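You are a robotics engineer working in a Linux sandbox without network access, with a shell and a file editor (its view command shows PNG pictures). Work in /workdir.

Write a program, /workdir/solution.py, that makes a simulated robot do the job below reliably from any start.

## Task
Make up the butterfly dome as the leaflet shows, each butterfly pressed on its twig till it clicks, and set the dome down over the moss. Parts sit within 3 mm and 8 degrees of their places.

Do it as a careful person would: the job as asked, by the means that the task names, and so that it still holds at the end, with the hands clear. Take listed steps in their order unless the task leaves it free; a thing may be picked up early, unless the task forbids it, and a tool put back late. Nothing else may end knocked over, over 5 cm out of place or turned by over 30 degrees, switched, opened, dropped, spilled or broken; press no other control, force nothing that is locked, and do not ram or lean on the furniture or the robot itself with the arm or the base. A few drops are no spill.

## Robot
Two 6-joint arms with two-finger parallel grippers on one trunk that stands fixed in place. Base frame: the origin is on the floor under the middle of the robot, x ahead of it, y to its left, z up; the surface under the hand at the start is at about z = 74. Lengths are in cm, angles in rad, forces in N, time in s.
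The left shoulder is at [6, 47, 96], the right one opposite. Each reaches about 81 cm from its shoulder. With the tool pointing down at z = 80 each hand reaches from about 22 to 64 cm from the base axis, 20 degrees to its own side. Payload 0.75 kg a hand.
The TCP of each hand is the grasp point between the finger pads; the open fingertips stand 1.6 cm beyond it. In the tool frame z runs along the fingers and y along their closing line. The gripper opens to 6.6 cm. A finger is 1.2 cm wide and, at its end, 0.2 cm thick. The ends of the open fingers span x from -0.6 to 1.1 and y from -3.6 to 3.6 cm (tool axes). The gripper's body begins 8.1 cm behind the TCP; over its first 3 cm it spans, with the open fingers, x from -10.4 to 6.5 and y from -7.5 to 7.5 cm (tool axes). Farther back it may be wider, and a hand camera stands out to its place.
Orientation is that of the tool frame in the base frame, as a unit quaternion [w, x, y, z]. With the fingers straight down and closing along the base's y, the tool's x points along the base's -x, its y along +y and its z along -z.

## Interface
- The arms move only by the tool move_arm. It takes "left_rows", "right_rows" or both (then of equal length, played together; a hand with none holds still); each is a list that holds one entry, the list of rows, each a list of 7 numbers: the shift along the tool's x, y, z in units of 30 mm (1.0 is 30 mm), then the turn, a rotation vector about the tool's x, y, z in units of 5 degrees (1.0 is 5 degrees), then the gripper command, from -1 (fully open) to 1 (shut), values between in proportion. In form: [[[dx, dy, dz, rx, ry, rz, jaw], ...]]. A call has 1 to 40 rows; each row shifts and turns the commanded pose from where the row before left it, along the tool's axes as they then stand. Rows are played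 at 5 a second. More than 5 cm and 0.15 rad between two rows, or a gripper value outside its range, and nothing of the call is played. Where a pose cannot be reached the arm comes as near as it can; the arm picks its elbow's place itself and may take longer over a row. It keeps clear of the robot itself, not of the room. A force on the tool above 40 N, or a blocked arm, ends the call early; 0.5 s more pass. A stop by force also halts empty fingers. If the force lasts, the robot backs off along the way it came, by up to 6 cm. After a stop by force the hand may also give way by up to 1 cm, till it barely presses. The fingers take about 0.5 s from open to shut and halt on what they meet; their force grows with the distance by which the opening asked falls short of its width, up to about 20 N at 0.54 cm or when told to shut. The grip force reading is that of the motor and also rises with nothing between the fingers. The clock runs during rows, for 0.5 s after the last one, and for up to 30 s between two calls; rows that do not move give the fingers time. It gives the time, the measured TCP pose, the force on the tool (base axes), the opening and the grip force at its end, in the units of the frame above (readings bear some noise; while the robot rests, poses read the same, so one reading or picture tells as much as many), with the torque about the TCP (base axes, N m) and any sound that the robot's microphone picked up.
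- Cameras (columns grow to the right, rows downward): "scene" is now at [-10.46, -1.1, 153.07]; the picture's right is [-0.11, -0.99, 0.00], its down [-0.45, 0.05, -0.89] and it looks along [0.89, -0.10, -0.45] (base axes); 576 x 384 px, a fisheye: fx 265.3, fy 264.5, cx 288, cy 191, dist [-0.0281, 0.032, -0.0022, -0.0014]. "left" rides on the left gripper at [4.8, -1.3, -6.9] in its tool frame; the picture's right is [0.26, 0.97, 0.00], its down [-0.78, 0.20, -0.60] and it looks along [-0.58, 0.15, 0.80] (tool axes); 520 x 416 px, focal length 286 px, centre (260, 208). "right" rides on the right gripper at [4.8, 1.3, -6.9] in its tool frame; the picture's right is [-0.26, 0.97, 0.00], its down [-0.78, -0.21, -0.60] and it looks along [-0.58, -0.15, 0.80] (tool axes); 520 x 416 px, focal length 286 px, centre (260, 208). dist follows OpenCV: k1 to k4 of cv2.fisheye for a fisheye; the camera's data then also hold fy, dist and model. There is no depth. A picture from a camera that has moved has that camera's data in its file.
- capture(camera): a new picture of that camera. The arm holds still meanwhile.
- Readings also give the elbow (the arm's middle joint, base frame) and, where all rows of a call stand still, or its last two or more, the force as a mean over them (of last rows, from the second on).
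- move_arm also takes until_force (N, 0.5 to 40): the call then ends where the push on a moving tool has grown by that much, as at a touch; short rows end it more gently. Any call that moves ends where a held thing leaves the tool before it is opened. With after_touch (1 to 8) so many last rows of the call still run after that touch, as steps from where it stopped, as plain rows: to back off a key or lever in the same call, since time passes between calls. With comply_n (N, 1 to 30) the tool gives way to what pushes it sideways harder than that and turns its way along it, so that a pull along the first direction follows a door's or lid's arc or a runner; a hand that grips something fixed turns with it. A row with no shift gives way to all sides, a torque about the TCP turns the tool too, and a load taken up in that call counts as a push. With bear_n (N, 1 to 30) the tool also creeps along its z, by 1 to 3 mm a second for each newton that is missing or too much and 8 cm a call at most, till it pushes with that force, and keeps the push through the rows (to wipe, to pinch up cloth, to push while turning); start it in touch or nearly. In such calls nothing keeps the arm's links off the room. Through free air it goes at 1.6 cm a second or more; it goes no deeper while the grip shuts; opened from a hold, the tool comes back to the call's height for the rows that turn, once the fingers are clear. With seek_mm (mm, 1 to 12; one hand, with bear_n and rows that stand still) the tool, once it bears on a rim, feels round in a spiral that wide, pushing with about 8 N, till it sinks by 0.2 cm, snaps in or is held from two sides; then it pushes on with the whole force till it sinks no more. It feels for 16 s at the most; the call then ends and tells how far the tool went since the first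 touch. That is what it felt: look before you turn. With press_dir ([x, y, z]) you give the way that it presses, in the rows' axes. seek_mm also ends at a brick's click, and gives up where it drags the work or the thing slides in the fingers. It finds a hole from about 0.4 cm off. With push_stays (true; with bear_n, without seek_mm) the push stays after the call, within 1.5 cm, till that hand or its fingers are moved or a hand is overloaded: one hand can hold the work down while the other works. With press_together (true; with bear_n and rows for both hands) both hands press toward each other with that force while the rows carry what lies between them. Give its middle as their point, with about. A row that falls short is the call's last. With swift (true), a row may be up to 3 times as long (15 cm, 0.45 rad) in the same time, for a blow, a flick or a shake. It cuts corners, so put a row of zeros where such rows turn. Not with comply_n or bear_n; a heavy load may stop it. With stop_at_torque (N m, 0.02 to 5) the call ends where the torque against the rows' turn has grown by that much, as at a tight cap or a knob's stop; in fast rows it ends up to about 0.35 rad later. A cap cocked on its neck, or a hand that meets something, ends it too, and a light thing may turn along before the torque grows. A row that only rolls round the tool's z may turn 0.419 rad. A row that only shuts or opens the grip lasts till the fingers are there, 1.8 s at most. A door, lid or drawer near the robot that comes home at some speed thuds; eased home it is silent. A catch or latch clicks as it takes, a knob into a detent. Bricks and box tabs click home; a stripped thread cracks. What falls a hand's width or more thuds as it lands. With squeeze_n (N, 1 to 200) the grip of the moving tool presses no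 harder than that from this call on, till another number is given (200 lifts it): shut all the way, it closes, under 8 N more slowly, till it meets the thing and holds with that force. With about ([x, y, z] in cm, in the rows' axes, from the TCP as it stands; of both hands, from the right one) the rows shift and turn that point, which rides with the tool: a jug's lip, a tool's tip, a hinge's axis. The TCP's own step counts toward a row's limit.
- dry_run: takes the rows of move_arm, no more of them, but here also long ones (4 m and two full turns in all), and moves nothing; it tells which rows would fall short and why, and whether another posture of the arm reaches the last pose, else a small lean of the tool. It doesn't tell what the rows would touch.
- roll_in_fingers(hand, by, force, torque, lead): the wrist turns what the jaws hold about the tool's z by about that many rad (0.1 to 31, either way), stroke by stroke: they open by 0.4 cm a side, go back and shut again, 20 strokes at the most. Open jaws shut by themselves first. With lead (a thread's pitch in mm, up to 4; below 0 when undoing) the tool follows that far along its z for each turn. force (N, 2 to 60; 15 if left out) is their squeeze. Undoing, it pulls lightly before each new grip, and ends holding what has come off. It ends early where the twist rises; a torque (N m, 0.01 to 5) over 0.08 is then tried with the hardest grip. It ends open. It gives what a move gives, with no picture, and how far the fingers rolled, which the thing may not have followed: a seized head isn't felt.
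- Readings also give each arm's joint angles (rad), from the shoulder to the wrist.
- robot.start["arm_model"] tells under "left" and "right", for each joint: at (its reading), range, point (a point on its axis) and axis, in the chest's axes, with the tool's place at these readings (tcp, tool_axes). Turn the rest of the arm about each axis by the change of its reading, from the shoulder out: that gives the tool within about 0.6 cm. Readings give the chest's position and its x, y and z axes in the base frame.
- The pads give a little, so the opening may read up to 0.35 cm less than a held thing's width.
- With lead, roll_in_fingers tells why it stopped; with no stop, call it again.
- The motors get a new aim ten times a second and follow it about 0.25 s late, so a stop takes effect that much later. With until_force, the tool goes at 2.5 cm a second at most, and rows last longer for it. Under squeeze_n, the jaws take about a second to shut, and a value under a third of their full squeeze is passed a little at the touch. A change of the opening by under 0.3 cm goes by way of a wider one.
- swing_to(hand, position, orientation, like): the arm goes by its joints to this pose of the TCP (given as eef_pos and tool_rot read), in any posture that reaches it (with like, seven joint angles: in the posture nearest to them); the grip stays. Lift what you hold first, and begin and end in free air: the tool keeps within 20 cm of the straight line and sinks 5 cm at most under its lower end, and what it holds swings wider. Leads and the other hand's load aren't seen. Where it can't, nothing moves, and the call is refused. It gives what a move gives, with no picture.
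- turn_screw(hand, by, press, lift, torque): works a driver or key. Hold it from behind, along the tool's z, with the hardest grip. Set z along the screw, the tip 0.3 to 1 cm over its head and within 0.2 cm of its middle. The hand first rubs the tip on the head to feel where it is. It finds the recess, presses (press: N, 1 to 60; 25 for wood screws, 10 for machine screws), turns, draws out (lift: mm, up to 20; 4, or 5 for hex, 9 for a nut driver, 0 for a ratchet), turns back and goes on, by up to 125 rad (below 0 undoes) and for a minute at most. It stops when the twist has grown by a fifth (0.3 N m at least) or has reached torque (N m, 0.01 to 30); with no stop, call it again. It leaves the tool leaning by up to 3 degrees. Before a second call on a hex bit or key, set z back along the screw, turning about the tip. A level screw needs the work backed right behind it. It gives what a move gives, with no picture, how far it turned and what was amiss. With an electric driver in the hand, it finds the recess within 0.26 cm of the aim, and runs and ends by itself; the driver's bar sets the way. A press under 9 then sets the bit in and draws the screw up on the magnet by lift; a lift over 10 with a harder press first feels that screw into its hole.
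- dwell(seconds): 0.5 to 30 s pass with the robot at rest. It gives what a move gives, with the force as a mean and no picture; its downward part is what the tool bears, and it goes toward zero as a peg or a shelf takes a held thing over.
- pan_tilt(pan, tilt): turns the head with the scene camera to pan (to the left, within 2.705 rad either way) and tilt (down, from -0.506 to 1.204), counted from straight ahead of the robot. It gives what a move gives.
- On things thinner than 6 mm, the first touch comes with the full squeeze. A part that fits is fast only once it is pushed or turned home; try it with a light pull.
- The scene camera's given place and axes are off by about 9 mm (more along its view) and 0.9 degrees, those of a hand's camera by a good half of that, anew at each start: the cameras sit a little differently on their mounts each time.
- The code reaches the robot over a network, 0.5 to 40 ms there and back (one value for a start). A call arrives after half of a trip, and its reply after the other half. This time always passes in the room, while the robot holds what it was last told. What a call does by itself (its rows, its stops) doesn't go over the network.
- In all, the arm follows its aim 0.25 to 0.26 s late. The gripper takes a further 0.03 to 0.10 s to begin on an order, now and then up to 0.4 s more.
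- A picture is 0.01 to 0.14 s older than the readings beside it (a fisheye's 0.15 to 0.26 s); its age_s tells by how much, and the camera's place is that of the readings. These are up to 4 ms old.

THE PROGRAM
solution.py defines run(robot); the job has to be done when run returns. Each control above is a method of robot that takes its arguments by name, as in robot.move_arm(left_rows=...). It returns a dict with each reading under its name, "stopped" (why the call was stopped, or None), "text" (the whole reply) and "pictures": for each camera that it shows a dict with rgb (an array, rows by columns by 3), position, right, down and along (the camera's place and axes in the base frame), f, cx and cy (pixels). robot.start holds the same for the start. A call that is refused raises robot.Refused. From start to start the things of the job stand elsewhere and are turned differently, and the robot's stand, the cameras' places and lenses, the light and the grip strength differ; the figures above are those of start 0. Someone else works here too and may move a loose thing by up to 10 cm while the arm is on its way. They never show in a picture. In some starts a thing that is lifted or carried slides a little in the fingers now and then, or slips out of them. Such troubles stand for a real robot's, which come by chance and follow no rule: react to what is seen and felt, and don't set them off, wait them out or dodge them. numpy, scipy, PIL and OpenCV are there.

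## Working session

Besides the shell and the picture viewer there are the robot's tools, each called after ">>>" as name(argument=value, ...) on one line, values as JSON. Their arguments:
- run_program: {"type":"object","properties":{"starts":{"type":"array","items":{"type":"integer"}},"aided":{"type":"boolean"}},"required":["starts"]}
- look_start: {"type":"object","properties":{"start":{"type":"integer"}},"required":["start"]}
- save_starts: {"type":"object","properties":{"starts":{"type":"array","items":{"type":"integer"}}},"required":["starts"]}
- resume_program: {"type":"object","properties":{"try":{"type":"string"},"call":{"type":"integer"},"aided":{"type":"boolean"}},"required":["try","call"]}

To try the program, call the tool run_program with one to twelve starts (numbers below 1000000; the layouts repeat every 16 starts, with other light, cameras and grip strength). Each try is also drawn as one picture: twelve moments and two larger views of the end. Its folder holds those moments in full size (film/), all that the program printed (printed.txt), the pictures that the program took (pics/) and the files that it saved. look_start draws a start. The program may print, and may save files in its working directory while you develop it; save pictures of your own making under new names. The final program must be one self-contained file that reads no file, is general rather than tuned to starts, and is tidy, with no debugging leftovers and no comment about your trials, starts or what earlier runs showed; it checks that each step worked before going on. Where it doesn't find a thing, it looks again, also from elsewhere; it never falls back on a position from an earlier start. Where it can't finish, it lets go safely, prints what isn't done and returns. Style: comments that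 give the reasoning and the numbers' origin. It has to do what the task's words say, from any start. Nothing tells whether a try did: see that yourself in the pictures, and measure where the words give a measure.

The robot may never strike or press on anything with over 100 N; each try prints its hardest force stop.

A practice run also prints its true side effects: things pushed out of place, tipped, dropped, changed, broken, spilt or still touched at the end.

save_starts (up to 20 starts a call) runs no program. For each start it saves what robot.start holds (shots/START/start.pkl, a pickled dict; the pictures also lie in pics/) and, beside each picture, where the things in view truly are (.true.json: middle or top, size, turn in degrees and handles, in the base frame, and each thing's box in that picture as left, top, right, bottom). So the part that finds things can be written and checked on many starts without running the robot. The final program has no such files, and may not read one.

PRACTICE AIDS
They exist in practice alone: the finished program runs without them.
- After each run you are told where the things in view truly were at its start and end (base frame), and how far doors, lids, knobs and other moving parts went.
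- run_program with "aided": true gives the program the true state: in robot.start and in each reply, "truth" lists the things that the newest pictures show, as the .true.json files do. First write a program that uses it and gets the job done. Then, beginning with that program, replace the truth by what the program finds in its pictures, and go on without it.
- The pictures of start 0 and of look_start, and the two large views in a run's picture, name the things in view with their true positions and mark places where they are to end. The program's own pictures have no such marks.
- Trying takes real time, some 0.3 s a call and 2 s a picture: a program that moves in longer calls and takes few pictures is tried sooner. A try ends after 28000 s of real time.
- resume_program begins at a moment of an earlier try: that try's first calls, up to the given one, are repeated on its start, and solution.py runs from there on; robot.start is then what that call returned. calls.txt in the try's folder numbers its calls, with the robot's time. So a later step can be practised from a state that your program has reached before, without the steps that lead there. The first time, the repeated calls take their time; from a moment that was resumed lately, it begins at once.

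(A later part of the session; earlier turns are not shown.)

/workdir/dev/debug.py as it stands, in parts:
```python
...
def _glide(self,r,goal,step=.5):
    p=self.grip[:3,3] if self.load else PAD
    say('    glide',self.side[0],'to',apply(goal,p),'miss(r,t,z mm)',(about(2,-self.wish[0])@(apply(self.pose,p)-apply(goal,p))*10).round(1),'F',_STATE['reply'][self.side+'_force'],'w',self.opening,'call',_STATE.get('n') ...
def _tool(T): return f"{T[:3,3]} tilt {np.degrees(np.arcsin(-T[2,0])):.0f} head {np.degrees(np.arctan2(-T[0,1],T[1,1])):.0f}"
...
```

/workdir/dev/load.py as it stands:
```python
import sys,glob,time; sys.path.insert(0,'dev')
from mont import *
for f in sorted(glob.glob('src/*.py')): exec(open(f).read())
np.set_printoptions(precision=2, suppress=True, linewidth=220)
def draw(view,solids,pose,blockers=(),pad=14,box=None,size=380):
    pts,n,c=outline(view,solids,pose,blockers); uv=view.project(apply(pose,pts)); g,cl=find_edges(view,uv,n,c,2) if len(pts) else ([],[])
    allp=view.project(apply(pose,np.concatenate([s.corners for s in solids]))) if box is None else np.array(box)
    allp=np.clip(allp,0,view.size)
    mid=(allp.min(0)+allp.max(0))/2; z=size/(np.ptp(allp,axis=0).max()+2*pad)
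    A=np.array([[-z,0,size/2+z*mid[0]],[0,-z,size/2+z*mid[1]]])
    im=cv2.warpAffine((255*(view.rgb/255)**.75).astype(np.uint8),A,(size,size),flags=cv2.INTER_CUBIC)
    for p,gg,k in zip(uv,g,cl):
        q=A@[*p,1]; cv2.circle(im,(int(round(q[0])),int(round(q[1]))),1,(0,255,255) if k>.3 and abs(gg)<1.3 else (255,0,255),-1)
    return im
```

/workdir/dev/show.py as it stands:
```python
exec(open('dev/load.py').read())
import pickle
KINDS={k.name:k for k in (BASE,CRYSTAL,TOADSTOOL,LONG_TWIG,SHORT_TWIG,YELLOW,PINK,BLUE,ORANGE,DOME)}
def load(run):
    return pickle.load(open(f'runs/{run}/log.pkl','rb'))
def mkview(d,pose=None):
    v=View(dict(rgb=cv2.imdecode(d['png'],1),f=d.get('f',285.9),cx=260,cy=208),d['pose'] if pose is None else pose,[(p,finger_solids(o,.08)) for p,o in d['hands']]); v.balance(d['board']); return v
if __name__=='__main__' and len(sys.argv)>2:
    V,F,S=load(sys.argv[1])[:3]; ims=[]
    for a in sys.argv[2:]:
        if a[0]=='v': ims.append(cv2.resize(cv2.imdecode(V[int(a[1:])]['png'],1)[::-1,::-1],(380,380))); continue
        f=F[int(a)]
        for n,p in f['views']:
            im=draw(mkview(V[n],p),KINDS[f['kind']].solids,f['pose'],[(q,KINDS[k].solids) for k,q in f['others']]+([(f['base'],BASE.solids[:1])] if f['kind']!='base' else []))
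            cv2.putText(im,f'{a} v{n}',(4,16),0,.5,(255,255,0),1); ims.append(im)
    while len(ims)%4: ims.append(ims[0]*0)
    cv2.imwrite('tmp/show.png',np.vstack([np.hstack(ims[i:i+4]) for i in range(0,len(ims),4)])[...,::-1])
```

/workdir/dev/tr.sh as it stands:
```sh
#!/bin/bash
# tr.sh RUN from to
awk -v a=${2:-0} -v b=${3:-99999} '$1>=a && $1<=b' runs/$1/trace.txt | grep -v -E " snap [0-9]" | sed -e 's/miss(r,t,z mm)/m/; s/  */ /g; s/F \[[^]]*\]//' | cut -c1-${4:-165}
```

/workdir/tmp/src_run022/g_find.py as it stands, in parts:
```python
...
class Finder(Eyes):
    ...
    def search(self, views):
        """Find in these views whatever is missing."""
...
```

```bash
cd /workdir; cat dev/plans.py dev/ed.py dev/presses.py; python3 dev/presses.py $(cd runs; ls -d 022_*) | tail -30; grep -h "heard" runs/022_*/trace.txt | sed 's/^[0-9]* *//' | sort | uniq -c | sort -rn | head
```

```text
import sys; args=sys.argv[1:]; sys.argv=sys.argv[:1]
exec(open('dev/show.py').read()); from fake import *
sys.path.insert(0,'tmp'); from truth import truth
BX={0:(49.5,3.5),4:(49.5,3.5),5:(49.5,3.5),1:(54.5,-1.5),2:(49.5,-1.5),10:(49.5,-1.5),12:(49.5,-1.5),14:(49.5,-1.5),3:(49.5,-6.5),6:(44.5,3.5),9:(44.5,3.5),7:(44.5,-1.5),13:(44.5,-1.5),8:(39.5,-1.5),11:(49.5,-11.5),15:(59.5,-1.5)}
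def world(n,cls=None):
    b=(cls or Hands)(FakeRobot(n)); b.base=Thing(BASE,make_pose([*BX[n],77.45]))
    add=lambda k,x,y,z:b.things.append(Thing(k,b.base.pose@make_pose([x,y,z])))
    for k,x in ((LONG_TWIG,-10.5),(SHORT_TWIG,-4.5),(LONG_TWIG,1.5),(SHORT_TWIG,7.5)): add(k,x,16,-2.25)
    for k,x,y in ((YELLOW,-11.9,-15),(ORANGE,-11.9,-23.5),(BLUE,-4.4,-15),(PINK,-4.4,-23.5)): add(k,x,y,-1.35)
    add(DOME,7.3,-20,-2.4)
    for t in truth(n):
        if t['name'] in('toadstool','crystal point'):
            k=KINDS[t['name'].split()[0]]; R=about(2,(t['yaw']+90)*DEG)@about(1,t['tilt']*DEG)@about(2,30*DEG*(k is CRYSTAL and t['tilt']>0)); b.things.append(Thing(k,make_pose(t['centre']-R@(k.corners.min(0)+k.corners.max(0))/2,R)))
    return b
if __name__=='__main__':
  for n in map(int,args or range(16)):
    b=world(n); seats=leaflet(); out=[]
    for seat in seats:
        t0=time.time(); c=[b.plan(t,seat) for t in b.things if t.kind is seat.kind and t not in [s.thing for s in seats]]
        if not c: out.append('?'); continue
        m=max(c,key=lambda x:x.merit); thing=m.thing
        d=lambda m:'%.2f %s%.0f'%(m.merit,m.arm.side[0],np.degrees(np.arctan2(-m.hold[2,0],-m.hold[2,2])))
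        out.append(seat.kind.name[:2]+' '+d(m))
        if m.seat is not seat:
            thing.pose=b.goal(m.seat); out[-1]+=' VIA %s lean %.0f %s (%.0fs)'%(m.seat.pose[:2,3].round(),np.degrees(lean_of(thing.pose)),d(b.plan(thing,seat)),time.time()-t0)
        thing.pose=b.goal(seat); seat.thing=thing
    print(n,' | '.join(out),flush=True)
class Ed:
    def __init__(s,p): s.p=p; s.s=open(p).read()
    def __enter__(s): return s
    def __exit__(s,t,*a):
        if t is None: open(s.p,'w').write(s.s)
    def rep(s,a,b):
        assert s.s.count(a)==1,(s.s.count(a),a); s.s=s.s.replace(a,b)
    def cut(s,a,b,new):
        i=s.s.index(a); j=s.s.index(b,i) if b else len(s.s); s.s=s.s[:i]+new+s.s[j:]
import re,sys,numpy as np
num=lambda s:np.array([float(x) for x in s.split()])
for run in sys.argv[1:]:
    L=open(f'runs/{run}/trace.txt').read().split('\n'); cur=None
    for i,l in enumerate(L):
        m=re.search(r'glide (.) to \[([^\]]*)\] miss\S+ mm\) \[([^\]]*)\]',l)
        if m and cur is None: side,goal,miss=m[1],num(m[2]),num(m[3])
        w=re.search(r'fit \d+ base .*?\] \[.*?\] \[([^\]]*)\]',l)
        if w: bz=num(w[1])[2]
        if ' PRESS' in l: cur=[]; continue
        if cur is not None:
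            n=re.search(r'foot \[([^\]]*)\]',l)
            if n: cur.append(num(n[1]))
            elif 'TEXT' not in l:
                ok='RELEASE' in [x.split()[1] for x in L[i:i+9] if x and x.split()[1] in('RELEASE','glide')][:1]
                r=goal[:2]-[6,47 if side=='l' else -47]; r/=np.linalg.norm(r); t=np.array([-r[1],r[0]])
                try: z0=bz
                except: z0=75
                print('OK' if ok else '--',side,'%+.1f %+.1f |'%tuple(miss[:2]),' '.join('(%+.0f %+.0f %.0f)'%(100*(c-goal)[:2]@r,100*(c-goal)[:2]@t,10*(c[2]-z0)) for c in cur[:8])); cur=None
-- l +0.6 -0.1 | (+14 +1 85) (+22 +2 85) (+19 +1 85) (+24 +0 85) (+19 +4 85) (+22 +3 85) (+26 +1 85)
-- l +0.2 +0.2 | (+10 +3 87) (+14 +3 86) (+27 +3 85) (+27 +2 85) (+15 +5 85) (+16 +4 85) (+19 +4 85)
-- l +0.3 -2.0 | (+3 -1 87) (+8 -0 87) (+19 +2 87) (+34 +6 86) (+32 +9 86) (+25 +11 87) (+16 +10 86)
-- l -0.1 -0.2 | (+3 -1 86) (+12 -3 87) (+17 -2 85) (+28 -0 85) (+34 +1 85) (+24 +2 85) (+12 +2 85)
-- l +0.3 -0.1 | (+3 -2 86) (+3 -3 86) (+18 -8 85) (+30 -9 85) (+25 -8 85) (+22 -3 85) (+19 -1 85)
-- l +0.3 -0.4 | (+4 -3 87) (+19 +1 87) (+32 +4 87) (+23 +5 87) (+19 +5 87) (+20 +5 87) (+23 +5 87)
OK l +1.4 +0.0 | (+20 -4 -19) (+11 -6 -23) (+18 -7 -23) (+21 -7 -23) (+26 -7 -23) (+31 -9 -23)
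-- l +0.4 +0.6 | (+5 +4 85) (+10 +4 85) (+27 +3 85) (+29 +2 85) (+33 +1 85) (+30 +1 85) (+23 +2 85)
-- l +0.2 +0.1 | (+7 +2 85) (+20 +1 85) (+23 +0 85) (+19 -1 85) (+23 -1 85) (+20 -2 85) (+19 -1 85)
-- l -0.1 +0.8 | (+13 +9 90) (+19 +10 90) (+16 +12 87) (+22 +4 87) (+29 -1 86) (+31 -5 86) (+24 -8 87)
-- l +0.3 -0.7 | (+2 -2 87) (+5 -2 87) (+16 +1 87) (+17 +7 87) (+28 +5 87) (+34 +12 87) (+35 +14 87)
-- l +0.4 +0.4 | (+7 -1 87) (+7 -1 87) (+15 -4 87) (+27 -0 87) (+29 -1 87) (+21 -2 86) (+23 -3 86)
-- l +0.1 +0.5 | (+5 -4 87) (+7 -5 87) (+19 -6 87) (+21 -10 87) (+22 -10 87) (+26 -14 87) (+29 -15 87)
-- l +0.4 +1.0 | (+6 +7 85) (+22 +3 85) (+32 +2 85) (+20 +4 85) (+22 +2 85) (+20 +1 85) (+14 -2 85)
-- l +0.6 -0.0 | (+9 +0 85) (+22 +9 85) (+27 +10 85) (+21 +12 85) (+21 +10 85) (+22 +8 85) (+23 +8 85)
-- l +0.0 +0.2 | (+16 +3 85) (+22 +3 85) (+22 +2 85) (+23 +2 85) (+24 +1 85) (+21 +5 85) (+20 +4 85)
-- l +0.4 -0.6 | (+2 -4 86) (+6 -3 86) (+11 -1 86) (+22 -4 86) (+24 -5 85) (+20 +3 86) (+22 +6 86)
-- l +0.4 -0.5 | (+6 -6 87) (+12 -6 87) (+17 -5 87) (+27 -6 87) (+30 -7 87) (+23 -7 87) (+23 -6 86)
-- l +0.9 -0.3 | (+18 -1 87) (+19 -1 87) (+11 -1 86) (+14 -2 86) (+17 -2 86) (+20 -3 86) (+20 -3 86)
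-- l -0.6 -0.7 | (+4 -5 85) (+8 -4 85) (+20 +2 85) (+25 +5 85) (+23 +5 85) (+17 +3 85) (+18 +3 85)
-- l +0.1 -0.7 | (-3 +8 87) (+3 +10 87) (+19 +9 87) (+27 +8 86) (+25 +7 86) (+27 +8 86) (+19 +7 86)
OK l +0.5 +0.4 | (+3 +5 -21) (+10 +4 -23) (+17 +2 -23) (+28 -4 -23)
-- l +1.0 +0.1 | (+25 -2 85) (+24 +0 85) (+25 +1 85) (+21 +0 85) (+17 -0 85) (+19 -3 85)
-- l +0.7 -0.2 | (+9 -3 85) (+21 -5 85) (+24 -6 85) (+21 -7 85) (+19 -6 85) (+21 -5 85) (+21 -4 85)
-- l +0.0 -0.7 | (+1 -3 87) (+6 -3 86) (+13 -5 86) (+27 -7 86) (+27 -7 86) (+25 -8 86) (+19 -9 86)
-- l +0.5 -0.2 | (+10 -2 87) (+21 +1 87) (+21 +3 87) (+32 +5 87) (+25 +11 86) (+30 +15 86) (+17 +17 86)
-- l -0.7 -0.9 | (+7 -5 86) (+19 -4 86) (+29 +3 85) (+22 +3 85) (+24 +2 85) (+19 +2 85) (+19 +2 85)
-- l +0.3 +0.2 | (+6 +4 85) (-12 +6 85) (+14 +7 85) (+17 +6 85) (+25 +2 85) (+22 +2 85) (+19 +1 85)
-- l -0.5 +1.0 | (+1 -3 85) (+11 -9 85) (+10 -11 85) (+10 -10 85) (+18 -11 85) (+13 -11 85) (+21 -6 85)
OK r +0.3 +0.5 | (+4 +8 85) (+8 +11 85) (+8 +10 82) (+3 +12 79) (+8 +12 77) (+5 +1 75)
     42 TEXT ['heard: snap']
      4 TEXT ['heard: snap', 'stops so far: 2, the hardest at 41 N']
      1 TEXT ['heard: thud']
```

```bash
cd /workdir; cat > tmp/jam.py <<'EOF'
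import re,sys,glob,numpy as np
num=lambda s:np.array([float(x) for x in s.split()])
out=[];tries={}
for f in sorted(glob.glob('runs/022_*/trace.txt')):
    kind=None;cur=None
    for l in open(f):
        m=re.search(r'fit \d+ (crystal|toadstool|long twig|short twig|\w+ butterfly|dome)',l)
        if ' GRASP' in l: kind=None
        if m and kind is None: kind=m[1]
        if ' INSERT' in l: ins=True; tries.setdefault(kind,[]).append(0)
        if ' SET_DOWN' in l: ins=False
        if ' PRESS' in l:
            cur=[]
            if ins: tries[kind][-1]+=1
            continue
        if cur is not None:
            n=re.search(r'foot \[([^\]]*)\]',l)
            if n: cur.append(num(n[1]))
            elif 'TEXT' not in l:
                if ins and kind in('crystal','toadstool','long twig','short twig') and cur:
                    z=np.array(cur)[:,2]; lag=z-z[0]+.25*np.arange(len(z))
                    inh=(z<77.1)&(z>76.45)
                    if z[-1]<77.1: out.append((round(lag[inh].max(),2) if inh.any() else 0,z[-1],f[9:17],kind))
                cur=None
print(sorted(out)[::-1][:14]); print(sorted(out,key=lambda o:-o[1])[:6],len(out))
for k,v in tries.items(): print(k,v)
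EOF
python3 tmp/jam.py
```

```text
[(np.float64(1.44), np.float64(77.01), 'start47/', 'long twig'), (np.float64(1.4), np.float64(77.0), 'start47/', 'long twig'), (np.float64(1.3), np.float64(76.57), 'start39/', 'long twig'), (np.float64(1.12), np.float64(77.0), 'start47/', 'long twig'), (np.float64(1.12), np.float64(76.49), 'start35/', 'long twig'), (np.float64(1.04), np.float64(76.99), 'start47/', 'long twig'), (np.float64(1.03), np.float64(76.92), 'start13/', 'toadstool'), (np.float64(0.99), np.float64(76.64), 'start35/', 'toadstool'), (np.float64(0.98), np.float64(76.35), 'start20/', 'long twig'), (np.float64(0.91), np.float64(76.35), 'start47/', 'short twig'), (np.float64(0.88), np.float64(77.0), 'start47/', 'long twig'), (np.float64(0.8), np.float64(76.24), 'start20/', 'short twig'), (np.float64(0.78), np.float64(76.25), 'start18/', 'toadstool'), (np.float64(0.77), np.float64(76.56), 'start47/', 'long twig')]
[(np.float64(1.44), np.float64(77.01), 'start47/', 'long twig'), (np.float64(0.88), np.float64(77.0), 'start47/', 'long twig'), (np.float64(1.4), np.float64(77.0), 'start47/', 'long twig'), (np.float64(1.12), np.float64(77.0), 'start47/', 'long twig'), (np.float64(1.04), np.float64(76.99), 'start47/', 'long twig'), (np.float64(1.03), np.float64(76.92), 'start13/', 'toadstool')] 95
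crystal [1, 1, 1, 1, 1, 1, 1, 1, 2, 2, 1, 1]
toadstool [1, 1, 1, 1, 1, 3, 2, 7, 1, 1, 1, 1, 1, 1, 1, 1, 1, 2, 1, 1, 1, 1, 2, 1, 1, 1, 1]
long twig [3, 1, 1, 1, 3, 1, 2, 1, 1, 1, 2, 1, 1, 1, 2, 1, 1, 1, 1, 1, 1, 3, 0, 1, 0, 1, 6]
short twig [1, 1, 1, 1, 1, 1, 1, 1, 1, 1, 1, 1, 2, 2, 1, 1, 1, 1, 2, 1, 1, 2, 1, 1]
yellow butterfly [1, 1, 1, 1, 1, 1, 1, 1, 1, 1, 1, 1]
pink butterfly [1, 2, 1, 1, 1, 1, 1, 1, 1, 1, 1, 1]
blue butterfly [1, 1, 1, 1, 1, 1, 1, 1, 1, 1, 1, 4, 7, 7, 7, 7]
orange butterfly [1, 1, 1, 1, 1, 1, 1, 1, 1, 1, 1]
dome [1, 1, 1, 1, 1, 4, 1, 1, 1, 1]
```

```bash
cd /workdir; dev/tr.sh 022_start13 666 765 170 | grep -v -E "stops so far: .,.*N'\]|glide" | head -70
```

```text
666 travel right [ 24.15 -9.67 101.84] tilt -2 head 28 miss [-0.06 0.05 0.02] q [1.11 0.21 1.43 0.02 1.52 0.62] call 355
666 SEARCH [79, 80, 81] missing [] 1s
666 found toadstool [33.75 -8.07 75.22] lean 73.7 yaw 180
666 PLAN toadstool in the front hole from [30.47 -8.09 76.18] 0.49 right [30.91 -8.09 76.84] tilt 24 head 0 toadstoo 0.5s
666 GRASP call 356
674 travel right [28.69 -8.14 81.9 ] tilt 24 head 0 miss [-0.11 -0.06 -0.05] q [ 1.21 0.47 1.82 -0.57 0.77 1.61] call 357
674 fit 136 toadstool [0.79] [94] [33.94 -8.3 75.24] lean 72.9 yaw 178 moved [ 0.19 -0.23 0.01] | truth err [-0.1 -0.46 -0.24] tilt 73 yaw -56.0
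683 jaw 0 -> 2.39 5.7 call 363
684 jaw 0 -> 2.33 27.6 call 364
684 LIFT call 364
689 fit 137 toadstool [0.58] [126] [33.91 -8.07 78.67] lean 79.5 yaw 178 moved [0. 0.22 0.56] | truth err [-0.19 -0.42 0.06] tilt 73 yaw -60.0
689 fit 138 toadstool [0.55] [127] [33.88 -8.11 78.65] lean 78.9 yaw 176 moved [0.71 0.15 0.85] | truth err [-0.21 -0.42 0.06] tilt 73 yaw -60.0
689 fit 139 toadstool [0.54] [125] [33.63 -7.97 77.76] lean 61.5 yaw 177 moved [-0.59 0.32 0.39] | truth err [-0.24 -0.37 -0.22] tilt 73 yaw -60.0
689 fit 140 toadstool [0.56] [126] [33.63 -7.97 77.75] lean 61.2 yaw 179 moved [0.12 0.3 0.38] | truth err [-0.25 -0.37 -0.23] tilt 73 yaw -60.0
689 fit 141 toadstool [0.6] [125] [33.58 -8.04 77.69] lean 59.8 yaw 179 moved [-1.07 0.27 -0.73] | truth err [-0.27 -0.39 -0.23] tilt 73 yaw -60.0
689 fit 142 toadstool [0.55] [136] [33.9 -8.01 78.79] lean 81.3 yaw -179 moved [ 0.3 0.28 -0.06] | truth err [-0.21 -0.39 0.11] tilt 73 yaw -60.0
689 fit 143 toadstool [0.59] [138] [33.91 -8.1 78.81] lean 81.8 yaw 178 moved [-0.16 0.21 -0.13] | truth err [-0.2 -0.42 0.12] tilt 73 yaw -60.0
689 fit 144 toadstool [0.56] [136] [33.9 -7.98 78.78] lean 81.1 yaw 179 moved [-0.01 0.31 0.67] | truth err [-0.21 -0.38 0.11] tilt 73 yaw -60.0
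689 BRING call 368
700 travel right [39.15 -1.38 82.58] tilt -57 head 164 miss [ 0.08 0.05 -0.05] q [ 1.24 0.93 1.19 -1.08 1.24 -1.12] call 370
700 INSERT call 370
700 POST_WATCHER call 370
708 travel left [39.95 15.17 92.52] tilt 33 head -95 miss [-0.04 0.07 0.29] q [-0.54 0.28 1.77 -0.66 0.93 1.48] call 371
708 fit 145 base [0.96 0.84] [286 225] [44.57 -1.66 77.49] lean 0.0 yaw -0 moved [ 0.06 -0.07 -0. ] 
708 fit 148 toadstool [0.57 0.46] [136 28] [39.75 -1.3 79.73] lean 3.6 yaw -16 moved [-0.13 0.07 0.07] | truth err [-0.23 -0.26 -0.04] tilt 7 yaw 85.0
708 fit 149 toadstool [0.58 0.54] [137 28] [39.74 -1.27 79.75] lean 3.9 yaw -16 moved [-0.56 0.23 -0.58] | truth err [-0.24 -0.25 -0.02] tilt 7 yaw 85.0
708 fit 150 toadstool [0.55 0.46] [136 28] [39.74 -1.3 79.74] lean 3.6 yaw -16 moved [-0.78 0.25 0.52] | truth err [-0.23 -0.26 -0.03] tilt 7 yaw 85.0
708 fit 151 toadstool [0.6 0.65] [126 26] [40.25 -1.5 79.79] lean 7.0 yaw -14 moved [-0.4 0.09 0.04] | truth err [-0.1 -0.33 0.01] tilt 7 yaw 85.0
708 fit 152 toadstool [0.58 0.5 ] [137 28] [39.75 -1.28 79.74] lean 3.8 yaw -16 moved [ 0.29 -0.03 0.74] | truth err [-0.23 -0.25 -0.03] tilt 7 yaw 85.0
708 fit 153 toadstool [0.59 0.5 ] [137 28] [39.74 -1.27 79.74] lean 4.0 yaw -16 moved [ 0.5 -0.08 -0.36] | truth err [-0.24 -0.25 -0.03] tilt 7 yaw 85.0
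708 fit 154 toadstool [0.58 0.54] [137 28] [39.74 -1.29 79.74] lean 3.8 yaw -16 moved [ 0.62 -0.14 -0.07] | truth err [-0.24 -0.26 -0.03] tilt 7 yaw 85.0
708 fit 155 toadstool [0.6 0.46] [136 28] [39.74 -1.27 79.74] lean 3.9 yaw -16 moved [-0.14 0.1 0.08] | truth err [-0.23 -0.25 -0.03] tilt 7 yaw 85.0
708 WATCH offset [-0.12 0.33 3.44] lean 3.6
714 fit 156 base [0.96 0.86] [303 215] [44.57 -1.66 77.49] lean 0.0 yaw -0 moved [-0. -0. -0.] 
714 fit 159 toadstool [0.69 0.48] [140 27] [39.84 -1.26 78.52] lean 1.5 yaw -16 moved [-0.04 0.04 0.06] | truth err [-0.26 -0.22 0.05] tilt 10 yaw 85.0
714 WATCH offset [-0.03 0.37 2.22] lean 1.5
726 PRESS call 389
727 nudge [ 0.01 -0.05 -0.25] foot [39.87 -1.5 77.86]  w 2.33 call 390
728 nudge [-0.01 -0.06 -0.25] foot [39.9 -1.49 77.85]  w 2.33 call 391
730 nudge [-0.02 -0.07 -0.25] foot [39.9 -1.5 77.65]  w 2.33 call 392
731 nudge [-0.02 -0.06 -0.25] foot [39.92 -1.51 77.55]  w 2.33 call 393
732 nudge [-0.02 -0.06 -0.25] foot [39.94 -1.5 77.55]  w 2.33 call 394
735 fit 160 base [0.97 0.84] [272 224] [44.57 -1.68 77.49] lean 0.0 yaw -0 moved [-0. -0.02 -0. ] 
735 fit 163 toadstool [0.57 0.44] [136 27] [39.87 -1.63 79.55] lean 0.6 yaw -16 moved [ 0.03 -0.06 -0.06] | truth err [-0.23 -0.2 -0.01] tilt 10 yaw 85.0
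735 fit 164 toadstool [0.57 0.44] [136 25] [39.87 -1.65 79.55] lean 1.1 yaw -16 moved [-0.35 0.02 -0.76] | truth err [-0.22 -0.21 -0.02] tilt 10 yaw 85.0
735 fit 165 toadstool [0.57 0.48] [136 27] [39.88 -1.64 79.54] lean 1.0 yaw -16 moved [-0.63 0.13 0.32] | truth err [-0.22 -0.21 -0.03] tilt 10 yaw 85.0
735 fit 166 toadstool [0.54 0.61] [126 28] [40.34 -1.63 79.58] lean 8.9 yaw -18 moved [-0.24 0.15 -0.11] | truth err [-0.09 -0.2 -0.01] tilt 10 yaw 85.0
735 fit 167 toadstool [0.6 0.43] [136 28] [39.88 -1.64 79.53] lean 0.9 yaw -16 moved [ 0.43 -0.17 0.61] | truth err [-0.22 -0.21 -0.04] tilt 10 yaw 85.0
735 fit 168 toadstool [0.58 0.44] [135 27] [39.88 -1.66 79.53] lean 1.2 yaw -16 moved [ 0.71 -0.29 -0.48] | truth err [-0.22 -0.21 -0.04] tilt 10 yaw 85.0
735 fit 169 toadstool [0.55 0.48] [136 27] [39.88 -1.64 79.53] lean 1.0 yaw -16 moved [ 0.76 -0.29 -0.23] | truth err [-0.22 -0.21 -0.03] tilt 10 yaw 85.0
735 fit 170 toadstool [0.6 0.48] [135 27] [39.88 -1.63 79.52] lean 0.9 yaw -15 moved [ 0.04 -0.06 -0.09] | truth err [-0.21 -0.2 -0.04] tilt 10 yaw 85.0
735 WATCH offset [0. 0.03 3.26] lean 0.6
742 fit 171 base [0.8 0.81] [295 216] [44.54 -1.7 77.49] lean 0.0 yaw -0 moved [-0.03 -0.02 -0. ] 
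742 fit 174 toadstool [0.72 0.56] [140 25] [39.72 -1.71 78.34] lean 0.7 yaw -16 moved [-0.07 0.06 0.08] | truth err [-0.25 -0.23 0.07] tilt 10 yaw 85.0
742 WATCH offset [-0.11 -0.03 2.04] lean 0.7
743 PRESS call 405
744 nudge [-0.02 -0.01 -0.25] foot [39.84 -1.7 78.05]  w 2.33 call 406
745 nudge [-0.01 -0.01 -0.25] foot [39.87 -1.69 77.99]  w 2.33 call 407
746 nudge [-0.02 -0.01 -0.25] foot [39.81 -1.79 77.63]  w 2.33 call 408
748 nudge [ 0.01 0.02 -0.25] foot [39.87 -1.74 77.58]  w 2.33 call 409
749 nudge [-0.02 0.01 -0.25] foot [39.93 -1.64 77.56]  w 2.33 call 410
750 nudge [-0.04 -0.03 -0.25] foot [39.96 -1.6 77.55]  w 2.33 call 411
751 nudge [-0.05 -0.05 -0.25] foot [39.96 -1.56 77.55]  w 2.33 call 412
752 nudge [-0.05 -0.06 -0.25] foot [39.98 -1.52 77.54]  w 2.33 call 413
756 fit 175 base [0.97 0.85] [273 225] [44.58 -1.66 77.49] lean 0.0 yaw -0 moved [ 0.04 0.04 -0. ] 
756 fit 178 toadstool [0.54 0.39] [139 28] [39.93 -1.57 79.31] lean 0.8 yaw -15 moved [ 0.05 0.04 -0.04] | truth err [-0.19 -0.19 0.04] tilt 12 yaw 85.0
756 fit 179 toadstool [0.53 0.43] [140 28] [39.94 -1.57 79.3 ] lean 0.6 yaw -15 moved [-0.32 0.12 -0.74] | truth err [-0.18 -0.18 0.04] tilt 12 yaw 85.0
756 fit 180 toadstool [0.53 0.38] [138 29] [39.94 -1.54 79.3 ] lean 1.0 yaw -14 moved [-0.62 0.27 0.33] | truth err [-0.18 -0.17 0.03] tilt 12 yaw 85.0
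756 fit 181 toadstool [0.52 0.52] [128 27] [40.48 -1.66 79.33] lean 11.3 yaw -17 moved [-0.14 0.15 -0.1 ] | truth err [-0.04 -0.21 0.02] tilt 12 yaw 85.0
756 fit 182 toadstool [0.54 0.39] [140 28] [39.93 -1.55 79.31] lean 1.1 yaw -15 moved [ 0.42 -0.03 0.67] | truth err [-0.19 -0.18 0.05] tilt 12 yaw 85.0
```

```bash
cd /workdir; python3 dev/show.py 022_start13 163 166 63 75
```

```text
(no output)
```

View /workdir/tmp/show.png

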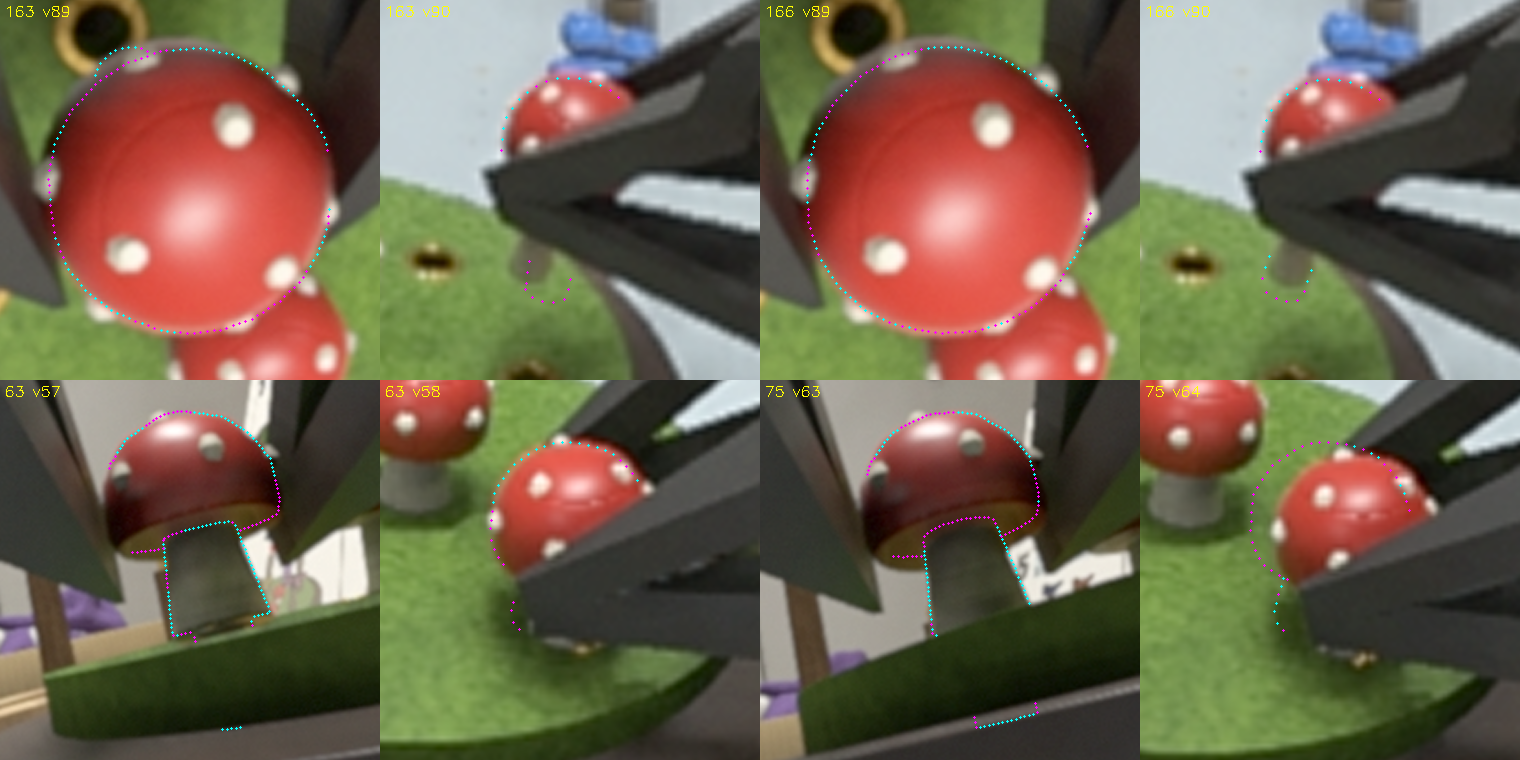

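```bash
cd /workdir; for r in 20 21; do n=$(grep -n "PLAN dome" runs/022_start$r/trace.txt | tail -1 | cut -d: -f1); tail -n +$n runs/022_start$r/trace.txt | grep -v " snap " | sed -e 's/miss(r,t,z mm)/m/; s/  */ /g; s/F \[[^]]*\]//' | awk '/INSERT/{p=1} p' | grep -v "glide" | cut -c1-160 | head -64; echo; done; grep -h "CHECK dome" runs/02[12]_*/trace.txt
```

```text
1119 INSERT call 626
1119 POST_WATCHER call 626
1126 travel left [41.19 14.12 94.37] tilt 33 head -55 miss [-0.1 0.05 0.16] q [-0.7 0.16 1.88 -0.26 0.55 0.44] call 627
1126 fit 208 base [0. 0.95] [ 0 213] [49.69 4.21 77.49] lean 0.0 yaw 0 moved [-0.08 0.12 -0. ] 
1126 fit 209 base [0.] [0] [49.69 4.21 77.49] lean 0.0 yaw 0 moved [0. 0. 0.] 
1126 fit 211 dome [0.64 0.46] [187 163] [49.94 3.89 88.54] lean 1.4 yaw 11 moved [ 0.32 -0.1 0.05] | truth err [0.18 0.61 0.08] tilt 0 yaw 8.0
1126 fit 212 dome [0.64 0.43] [186 150] [49.96 3.88 88.54] lean 1.5 yaw 12 moved [0.7 0.34 0.6 ] | truth err [0.19 0.6 0.08] tilt 0 yaw 8.0
1126 fit 213 dome [0.64 0.48] [187 143] [49.95 3.86 88.53] lean 1.5 yaw 13 moved [-0.01 -0.56 0.62] | truth err [0.19 0.59 0.08] tilt 0 yaw 8.0
1126 fit 214 dome [0.64 0.44] [186 178] [49.93 3.87 88.53] lean 1.4 yaw 12 moved [ 3.19 3.5 -0.74] | truth err [0.18 0.6 0.08] tilt 0 yaw 8.0
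1126 fit 215 dome [0.04 0.28] [142 134] [48.65 4.47 89.25] lean 6.1 yaw 13 moved [-1.33 0.02 0.2 ] | truth err [-0.24 1.57 0.75] tilt 0 yaw 8.0
1126 fit 216 dome [0.65 0.44] [186 173] [49.94 3.88 88.54] lean 1.4 yaw 12 moved [ 0.66 0.32 -0.53] | truth err [0.18 0.6 0.08] tilt 0 yaw 8.0
1126 fit 217 dome [0.65 0.47] [186 158] [49.94 3.85 88.54] lean 1.5 yaw 12 moved [-2.58 -3.78 -0.58] | truth err [0.18 0.58 0.09] tilt 0 yaw 8.0
1126 fit 218 dome [0.65 0.47] [187 163] [49.94 3.88 88.54] lean 1.4 yaw 13 moved [ 0.32 -0.11 0.05] | truth err [0.18 0.6 0.08] tilt 0 yaw 8.0
1126 WATCH offset [ 0.25 -0.33 11.84] lean 1.4
1154 fit 219 base [0. 0.62] [ 0 78] [49.73 4.22 77.49] lean 0.0 yaw 1 moved [0.04 0. 0. ] 
1154 fit 220 base [0.] [0] [49.73 4.22 77.49] lean 0.0 yaw 1 moved [0. 0. 0.] 
1154 fit 222 dome [0.71 0.73] [188 75] [49.39 4.14 78.26] lean 1.2 yaw 11 moved [-0.36 -0.01 -0.06] | truth err [0.16 0.57 0.01] tilt 1 yaw 8.0
1154 WATCH offset [-0.35 -0.07 1.57] lean 1.2
1168 PRESS call 663
1169 nudge [ 0.1 0.15 -0.25] foot [49.52 3.91 77.5 ]  w 2.74 call 664
1170 nudge [ 0.06 0.09 -0.25] foot [49.5 4.09 77.37]  w 2.74 call 665
1171 nudge [ 0.07 0.03 -0.25] foot [49.62 4.2 77.18]  w 2.74 call 666
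1172 nudge [ 0.03 -0.01 -0.25] foot [49.69 4.32 76.92]  w 2.74 call 667
1172 fit 223 base [0. 0.1] [ 0 92] [49.67 4.19 77.49] lean 0.0 yaw 0 moved [-0.06 -0.02 -0. ] 
1172 fit 224 base [0.] [0] [49.73 4.22 77.49] lean 0.0 yaw 1 moved [0. 0. 0.] 
1172 fit 225 base [0.16] [90] [49.69 4.22 77.45] lean 0.0 yaw 1 moved [-0.04 0. -0.04] 
1172 fit 226 dome [0.7 0.76] [188 76] [49.64 4.26 76.92] lean 0.6 yaw 11 moved [-0.11 -0.09 0.01] | truth err [ 0.12 0.6 -0.03] tilt 0 yaw 8.0
1172 WATCH offset [-0.09 0.05 0.23] lean 0.6
1172 RELEASE call 669
1175 jaw 3.8 -> 3.83 0.1 call 671
1180 fit 227 base [0.11 0. ] [91 0] [49.7 4.18 77.49] lean 0.0 yaw 1 moved [-0.03 -0.03 -0. ] 
1180 fit 228 base [0.12] [88] [49.71 4.2 77.49] lean 0.0 yaw 1 moved [-0.02 -0.02 -0.01] 
1180 fit 229 base [0.] [0] [49.73 4.22 77.49] lean 0.0 yaw 1 moved [0. 0. 0.] 
1180 fit 230 dome [0.69 0.99] [ 93 135] [49.7 4.42 76.64] lean 0.2 yaw 11 moved [-0.03 0.2 -0.05] | truth err [ 0.17 0.62 -0.01] tilt 0 yaw 8.0
1180 CHECK dome over the moss True [-0.03 0.2 -0.05] lean 0.2 yaw 11
1186 travel left [ 33.56 35.46 111.86] tilt -3 head -23 miss [ 0.18 0.29 -0.09] q [-0.4 -0.15 1.55 0. 1.8 0. ] call 677
1192 travel right [ 33.42 -35.46 111.82] tilt -3 head 23 miss [-0.08 0.09 0.03] q [ 0.4 -0.15 1.55 0. 1.8 0. ] call 678
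1192 cpu 56.218593709

1099 INSERT call 611
1099 POST_WATCHER call 611
1106 travel left [41.63 14.4 94.01] tilt 33 head -55 miss [-0.08 0.05 0.06] q [-0.68 0.18 1.87 -0.28 0.55 0.48] call 612
1106 fit 216 base [0. 0.95] [ 0 215] [49.47 4.08 77.49] lean 0.0 yaw 0 moved [-0.08 0.18 0. ] 
1106 fit 217 base [0.] [0] [49.47 4.08 77.49] lean 0.0 yaw 0 moved [0. 0. 0.] 
1106 fit 219 dome [0.52 0.56] [242 130] [50.5 4.22 89.23] lean 3.9 yaw 30 moved [0.95 0.26 0.15] | truth err [-0.02 0.51 0.06] tilt 3 yaw 30.0
1106 fit 220 dome [0.5 0.56] [240 119] [50.58 4.28 89.24] lean 4.3 yaw 29 moved [1.38 0.74 0.74] | truth err [0.01 0.53 0.07] tilt 3 yaw 30.0
1106 fit 221 dome [0.5 0.62] [245 116] [50.5 4.21 89.23] lean 3.9 yaw 30 moved [ 0.59 -0.2 0.7 ] | truth err [-0.02 0.5 0.06] tilt 3 yaw 30.0
1106 fit 222 dome [0.56 0.28] [246 152] [50.2 4.18 89.18] lean 2.7 yaw 31 moved [ 3.57 3.8 -0.64] | truth err [-0.15 0.5 0.02] tilt 3 yaw 30.0
1106 fit 223 dome [0.52 0.55] [239 133] [50.5 4.23 89.23] lean 3.9 yaw 29 moved [ 0.61 -0.16 -0.43] | truth err [-0.02 0.51 0.06] tilt 3 yaw 30.0
1106 fit 224 dome [0.52 0.53] [241 138] [50.49 4.21 89.23] lean 3.9 yaw 29 moved [ 1.31 0.7 -0.4 ] | truth err [-0.03 0.5 0.06] tilt 3 yaw 30.0
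1106 fit 225 dome [0.49 0.59] [244 123] [50.5 4.19 89.23] lean 3.9 yaw 30 moved [-1.97 -3.36 -0.5 ] | truth err [-0.02 0.49 0.06] tilt 3 yaw 30.0
1106 fit 226 dome [0.52 0.57] [242 130] [50.49 4.21 89.23] lean 3.9 yaw 30 moved [0.95 0.25 0.15] | truth err [-0.03 0.5 0.06] tilt 3 yaw 30.0
1106 WATCH offset [ 1.03 0.14 12.54] lean 3.9
1133 fit 227 base [0. 0.59] [ 0 79] [49.48 4.08 77.49] lean 0.0 yaw -0 moved [ 0. 0. -0.] 
1133 fit 228 base [0.] [0] [49.48 4.08 77.49] lean 0.0 yaw -0 moved [0. 0. 0.] 
1133 fit 229 base [0.59] [79] [49.48 4.08 77.49] lean 0.0 yaw -0 moved [ 0. 0. -0.] 
1133 fit 230 dome [0.65 0.93] [245 76] [49.11 4.27 78.31] lean 2.2 yaw 31 moved [-0.53 0.06 -0.09] | truth err [-0.08 0.47 0.05] tilt 2 yaw 31.0
1133 WATCH offset [-0.37 0.19 1.62] lean 2.2
1146 PRESS call 648
1148 nudge [ 0.07 0.01 -0.25] foot [49.28 4. 77.45]  w 2.71 call 649
1149 nudge [ 0.06 0.01 -0.25] foot [49.46 4.07 77.5 ]  w 2.71 call 650
1150 nudge [-0.01 -0.01 -0.25] foot [49.57 4.18 77.54]  w 2.71 call 651
1151 nudge [-0.04 -0.05 -0.25] foot [49.54 4.07 77.47]  w 2.71 call 652
1154 fit 231 base [0. 0.96] [ 0 95] [49.48 4.08 77.49] lean 0.0 yaw -0 moved [ 0.01 0. -0. ] 
1154 fit 232 base [0.] [0] [49.48 4.08 77.49] lean 0.0 yaw -0 moved [0. 0. 0.] 
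1154 fit 234 dome [0.64 0.91] [246 77] [49.54 3.95 79.44] lean 0.1 yaw 29 moved [-0.05 -0.05 0.01] | truth err [-0.07 0.53 -0.01] tilt 1 yaw 30.0
1154 WATCH offset [ 0.06 -0.13 2.75] lean 0.1
1159 fit 235 base [0. 0.92] [ 0 85] [49.48 4.08 77.49] lean 0.0 yaw -0 moved [-0. -0. -0.] 
1159 fit 236 base [0.] [0] [49.48 4.08 77.49] lean 0.0 yaw -0 moved [0. 0. 0.] 
1159 fit 238 dome [0.63 0.81] [248 77] [49.59 4.26 78.84] lean 0.5 yaw 30 moved [-0.06 -0.05 -0.01] | truth err [-0.14 0.49 -0.01] tilt 1 yaw 30.0
1159 WATCH offset [0.11 0.18 2.15] lean 0.5
1163 PRESS call 664
1164 nudge [-0. 0.02 -0.25] foot [49.53 4.02 77.91]  w 2.71 call 665
1165 nudge [-0.03 0.01 -0.25] foot [49.68 4.18 77.94]  w 2.71 call 666
1166 nudge [-0.08 -0.05 -0.25] foot [49.76 4.17 77.85]  w 2.71 call 667
1168 nudge [-0.11 -0.04 -0.25] foot [49.76 4.1 77.6 ]  w 2.71 call 668
1169 nudge [-0.11 -0.02 -0.25] foot [49.88 4.31 77.56]  w 2.71 call 669
1170 nudge [-0.15 -0.09 -0.25] foot [49.96 4.4 77.54]  w 2.71 call 670
1173 fit 239 base [0. 0.94] [ 0 93] [49.47 4.07 77.49] lean 0.0 yaw -0 moved [-0.01 -0.01 0. ] 
1173 fit 240 base [0.] [0] [49.47 4.07 77.49] lean 0.0 yaw -0 moved [0. 0. 0.] 
1173 fit 242 dome [0.71 0.66] [258 76] [48.93 3.4 79.15] lean 3.4 yaw 31 moved [-0.83 -0.78 -0. ] | truth err [-0.3 0.33 -0.02] tilt 1 yaw 30.0
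1173 WATCH offset [-0.54 -0.67 2.46] lean 3.4
1176 fit 243 base [0. 0.85] [ 0 71] [49.47 4.06 77.49] lean 0.0 yaw -0 moved [-0.01 -0.01 -0. ] 
1176 fit 244 base [0.] [0] [49.47 4.06 77.49] lean 0.0 yaw -0 moved [0. 0. 0.] 
1176 fit 246 dome [0.74 0.7 ] [258 76] [49.39 4.21 78.22] lean 0.4 yaw 31 moved [-0.14 -0.02 -0.01] | truth err [-0.36 0.29 -0.13] tilt 3 yaw 30.0
1176 WATCH offset [-0.08 0.15 1.53] lean 0.4
1178 PRESS call 680
1179 nudge [ 0. 0.02 -0.25] foot [49.39 4.1 77.83]  w 2.71 call 681
1180 nudge [-0.03 -0.02 -0.25] foot [49.5 4.22 77.8 ]  w 2.71 call 682
1182 nudge [-0.07 -0.06 -0.25] foot [49.5 4.27 77.79]  w 2.71 call 683
1183 nudge [-0.07 -0.08 -0.25] foot [49.64 4.41 77.77]  w 2.71 call 684
1184 nudge [-0.12 -0.13 -0.25] foot [49.73 4.44 77.77]  w 2.71 call 685
1185 nudge [-0.15 -0.14 -0.25] foot [49.74 4.41 77.78]  w 2.71 call 686
1186 nudge [-0.15 -0.13 -0.25] foot [49. 3.82 76.85]  w 2.7 call 687
1186 fit 247 base [0. 0.07] [ 0 106] [49.43 4.09 77.49] lean 0.0 yaw 0 moved [-0.04 0.03 -0. ] 
1186 fit 248 base [0.] [0] [49.47 4.06 77.49] lean 0.0 yaw -0 moved [0. 0. 0.] 
1186 fit 249 base [0.07] [99] [49.45 4.07 77.47] lean 0.0 yaw -0 moved [-0.02 0.01 -0.02] 
1186 fit 250 dome [0.69 0.75] [258 72] [49.2 3.71 76.85] lean 1.0 yaw 29 moved [ 0.14 -0.17 0.04] | truth err [-0.04 0.4 -0. ] tilt 2 yaw 30.0
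1186 WATCH offset [-0.27 -0.35 0.16] lean 1.0
1190 fit 251 base [0. 0.91] [ 0 94] [49.46 4.09 77.49] lean 0.0 yaw -0 moved [-0.01 0.02 -0. ] 
1190 fit 252 base [0.] [0] [49.46 4.09 77.49] lean 0.0 yaw -0 moved [0. 0. 0.] 
1190 fit 254 dome [0.68 0.82] [257 79] [49.21 3.88 79.43] lean 1.3 yaw 30 moved [ 0.05 0.1 -0. ] | truth err [-0.07 0.51 -0.03] tilt 2 yaw 31.0
1190 WATCH offset [-0.25 -0.21 2.74] lean 1.3

1182 CHECK dome over the moss True [-0.01  0.07  0.07] lean 0.5 yaw 20
1126 CHECK dome over the moss True [ 0.01 -0.09 -0.02] lean 0.3 yaw 9
4003 CHECK dome over the moss True [-0.03 -0.04 -0.03] lean 0.7 yaw 26
1411 CHECK dome over the moss True [ 0.08  0.06 -0.05] lean 0.3 yaw 14
1516 CHECK dome over the moss True [-0.23 -0.13 -0.05] lean 0.6 yaw -1
1216 CHECK dome over the moss True [ 0.07 -0.1   0.02] lean 0.1 yaw 10
1220 CHECK dome over the moss True [-0.07 -0.06 -0.11] lean 0.3 yaw 23
1239 CHECK dome over the moss True [-0.03 -0.13 -0.02] lean 0.5 yaw 34
1203 CHECK dome over the moss True [0.01 0.   0.03] lean 0.6 yaw 19
1190 CHECK dome over the moss True [ 0.01 -0.1  -0.07] lean 0.5 yaw 17
1825 CHECK dome over the moss True [-0.07 -0.02 -0.04] lean 0.4 yaw 20
1181 CHECK dome over the moss True [-0.05  0.12 -0.02] lean 0.5 yaw 14
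1180 CHECK dome over the moss True [-0.03  0.2  -0.05] lean 0.2 yaw 11
1214 CHECK dome over the moss True [ 0.11 -0.03 -0.04] lean 0.2 yaw 30
1236 CHECK dome over the moss True [ 0.02 -0.08 -0.04] lean 0.1 yaw 21
1161 CHECK dome over the moss True [-0.04 -0.04  0.02] lean 0.4 yaw 15
1230 CHECK dome over the moss True [-0.04 -0.05 -0.03] lean 0.4 yaw 14
1345 CHECK dome over the moss True [-0.11 -0.13 -0.05] lean 0.7 yaw 19
```

```bash
cd /workdir; ls runs/022_start20; cat > dev/final.py <<'EOF'
import sys,pickle,numpy as np
np.set_printoptions(precision=2,suppress=True)
for run in sys.argv[1:]:
    try: V=pickle.load(open(f'runs/{run}/log.pkl','rb'))[0]
    except Exception as e: continue
    out=[]
    for v in V[-4:]:
        T={t['name']:t for t in v['truth']}
        d=[t for n,t in T.items() if 'dome' in n and 'leaflet' not in n and 'board' not in n]; b=[t for n,t in T.items() if 'mossy' in n]
        if d and b: out.append(np.array(d[0]['centre'])-b[0]['centre'])
    print(run,*out)
print(d,b)
EOF
python3 dev/final.py $(cd runs; ls -d 02[012]_*)
```

```text
calls.txt
film
film.png
log.pkl
pics
printed.txt
solution.py
trace.txt
020_start1 [-0.2 -0.2  8.8] [-0.2 -0.2  8.8] [-0.1 -0.1  8.6] [-0.1 -0.1  8.6]
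020_start11 [0.2 0.1 8.6] [0.2 0.1 8.6] [0.2 0.1 8.6] [0.2 0.1 8.6]
020_start15 [-0.2 -0.1  8.7] [-0.2 -0.1  8.7] [-0.1 -0.1  8.6] [-0.1 -0.1  8.6]
020_start4 [0.  0.  8.6] [0.  0.  8.6] [0.1 0.  8.6] [0.1 0.  8.6]
020_start6 [0.1 0.2 8.6] [0.1 0.2 8.6] [0.1 0.2 8.6] [0.1 0.2 8.6]
020_start8 [0.1 0.1 8.6] [0.1 0.1 8.6] [0.1 0.1 8.6] [0.1 0.1 8.6]
021_start0 [0.1 0.1 8.6] [0.1 0.1 8.6] [0.  0.1 8.6] [0.  0.1 8.6]
021_start1 [-0.1 -0.1  8.6] [-0.1 -0.1  8.6] [-0.1 -0.1  8.6] [-0.1 -0.1  8.6]
021_start11 [0.1 0.1 8.7] [0.1 0.1 8.7] [0.1 0.2 8.6] [0.1 0.2 8.6]
021_start12 [  9.7 -25.    7. ] [  9.7 -25.    7. ] [  9.7 -25.    7. ] [  9.7 -25.    7. ]
021_start13 [  9.9 -24.4   7. ] [  9.8 -24.5   7. ] [  9.8 -24.5   7. ] [  9.8 -24.4   7. ]
021_start14 [0.1 0.2 8.7] [0.1 0.2 8.7] [0.  0.1 8.6] [0.  0.1 8.6]
021_start15 [-0.1 -0.2  8.7] [-0.1 -0.2  8.7] [ 0.  -0.2  8.6] [ 0.  -0.2  8.6]
021_start3 [0.  0.  8.7] [0.  0.  8.7] [ 0.  -0.1  8.6] [ 0.  -0.1  8.6]
021_start7 [-0.2  0.1  8.7] [-0.2  0.1  8.7] [-0.2  0.1  8.6] [-0.2  0.1  8.6]
021_start8 [-0.1 -0.2  8.7] [-0.1 -0.2  8.7] [-0.1 -0.2  8.6] [-0.1 -0.2  8.6]
022_start11 [ 0.2 -0.1  8.6] [ 0.2 -0.1  8.6] [0.1 0.  8.6] [0.1 0.  8.6]
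022_start12 [-0.1 -0.1  8.7] [-0.1 -0.1  8.7] [-0.1 -0.2  8.6] [-0.1 -0.2  8.6]
022_start13 [-0.1  0.   8.7] [-0.1  0.   8.7] [-0.1  0.   8.6] [-0.1  0.   8.6]
022_start18 [0.  0.  8.7] [0.  0.  8.7] [-0.1  0.   8.6] [-0.1  0.   8.6]
022_start20 [0.1 0.2 8.9] [0.1 0.2 8.9] [0.  0.3 8.6] [0.  0.3 8.6]
022_start21 [ 0.2 -0.1  8.7] [ 0.2 -0.1  8.7] [ 0.2 -0.1  8.6] [ 0.2 -0.1  8.6]
022_start22 [  7.2 -20.    7. ] [  7.2 -20.    7. ] [  7.2 -20.    7. ] [  7.2 -20.    7. ]
022_start25 [0.1 0.1 8.9] [0.1 0.1 8.9] [-0.1  0.   8.6] [-0.1  0.   8.6]
022_start26 [0.  0.  8.8] [0.  0.  8.8] [-0.1 -0.1  8.6] [-0.1 -0.1  8.6]
022_start35 [0.1 0.  8.7] [0.1 0.  8.7] [0.1 0.  8.6] [0.1 0.  8.6]
022_start39 [0.1 0.  8.8] [0.1 0.  8.8] [ 0.1 -0.1  8.6] [ 0.1 -0.1  8.6]
022_start47 [  7.1 -20.1   7. ] [  7.1 -20.1   7. ] [  7.1 -20.1   7. ]
[{'name': 'clear dome', 'centre': [66.8, -21.5, 83.3], 'size': [14.2, 14.2, 16.5], 'yaw': -90.0, 'tilt': 0, 'foot_top_z': [75.1, 91.6]}] []
```

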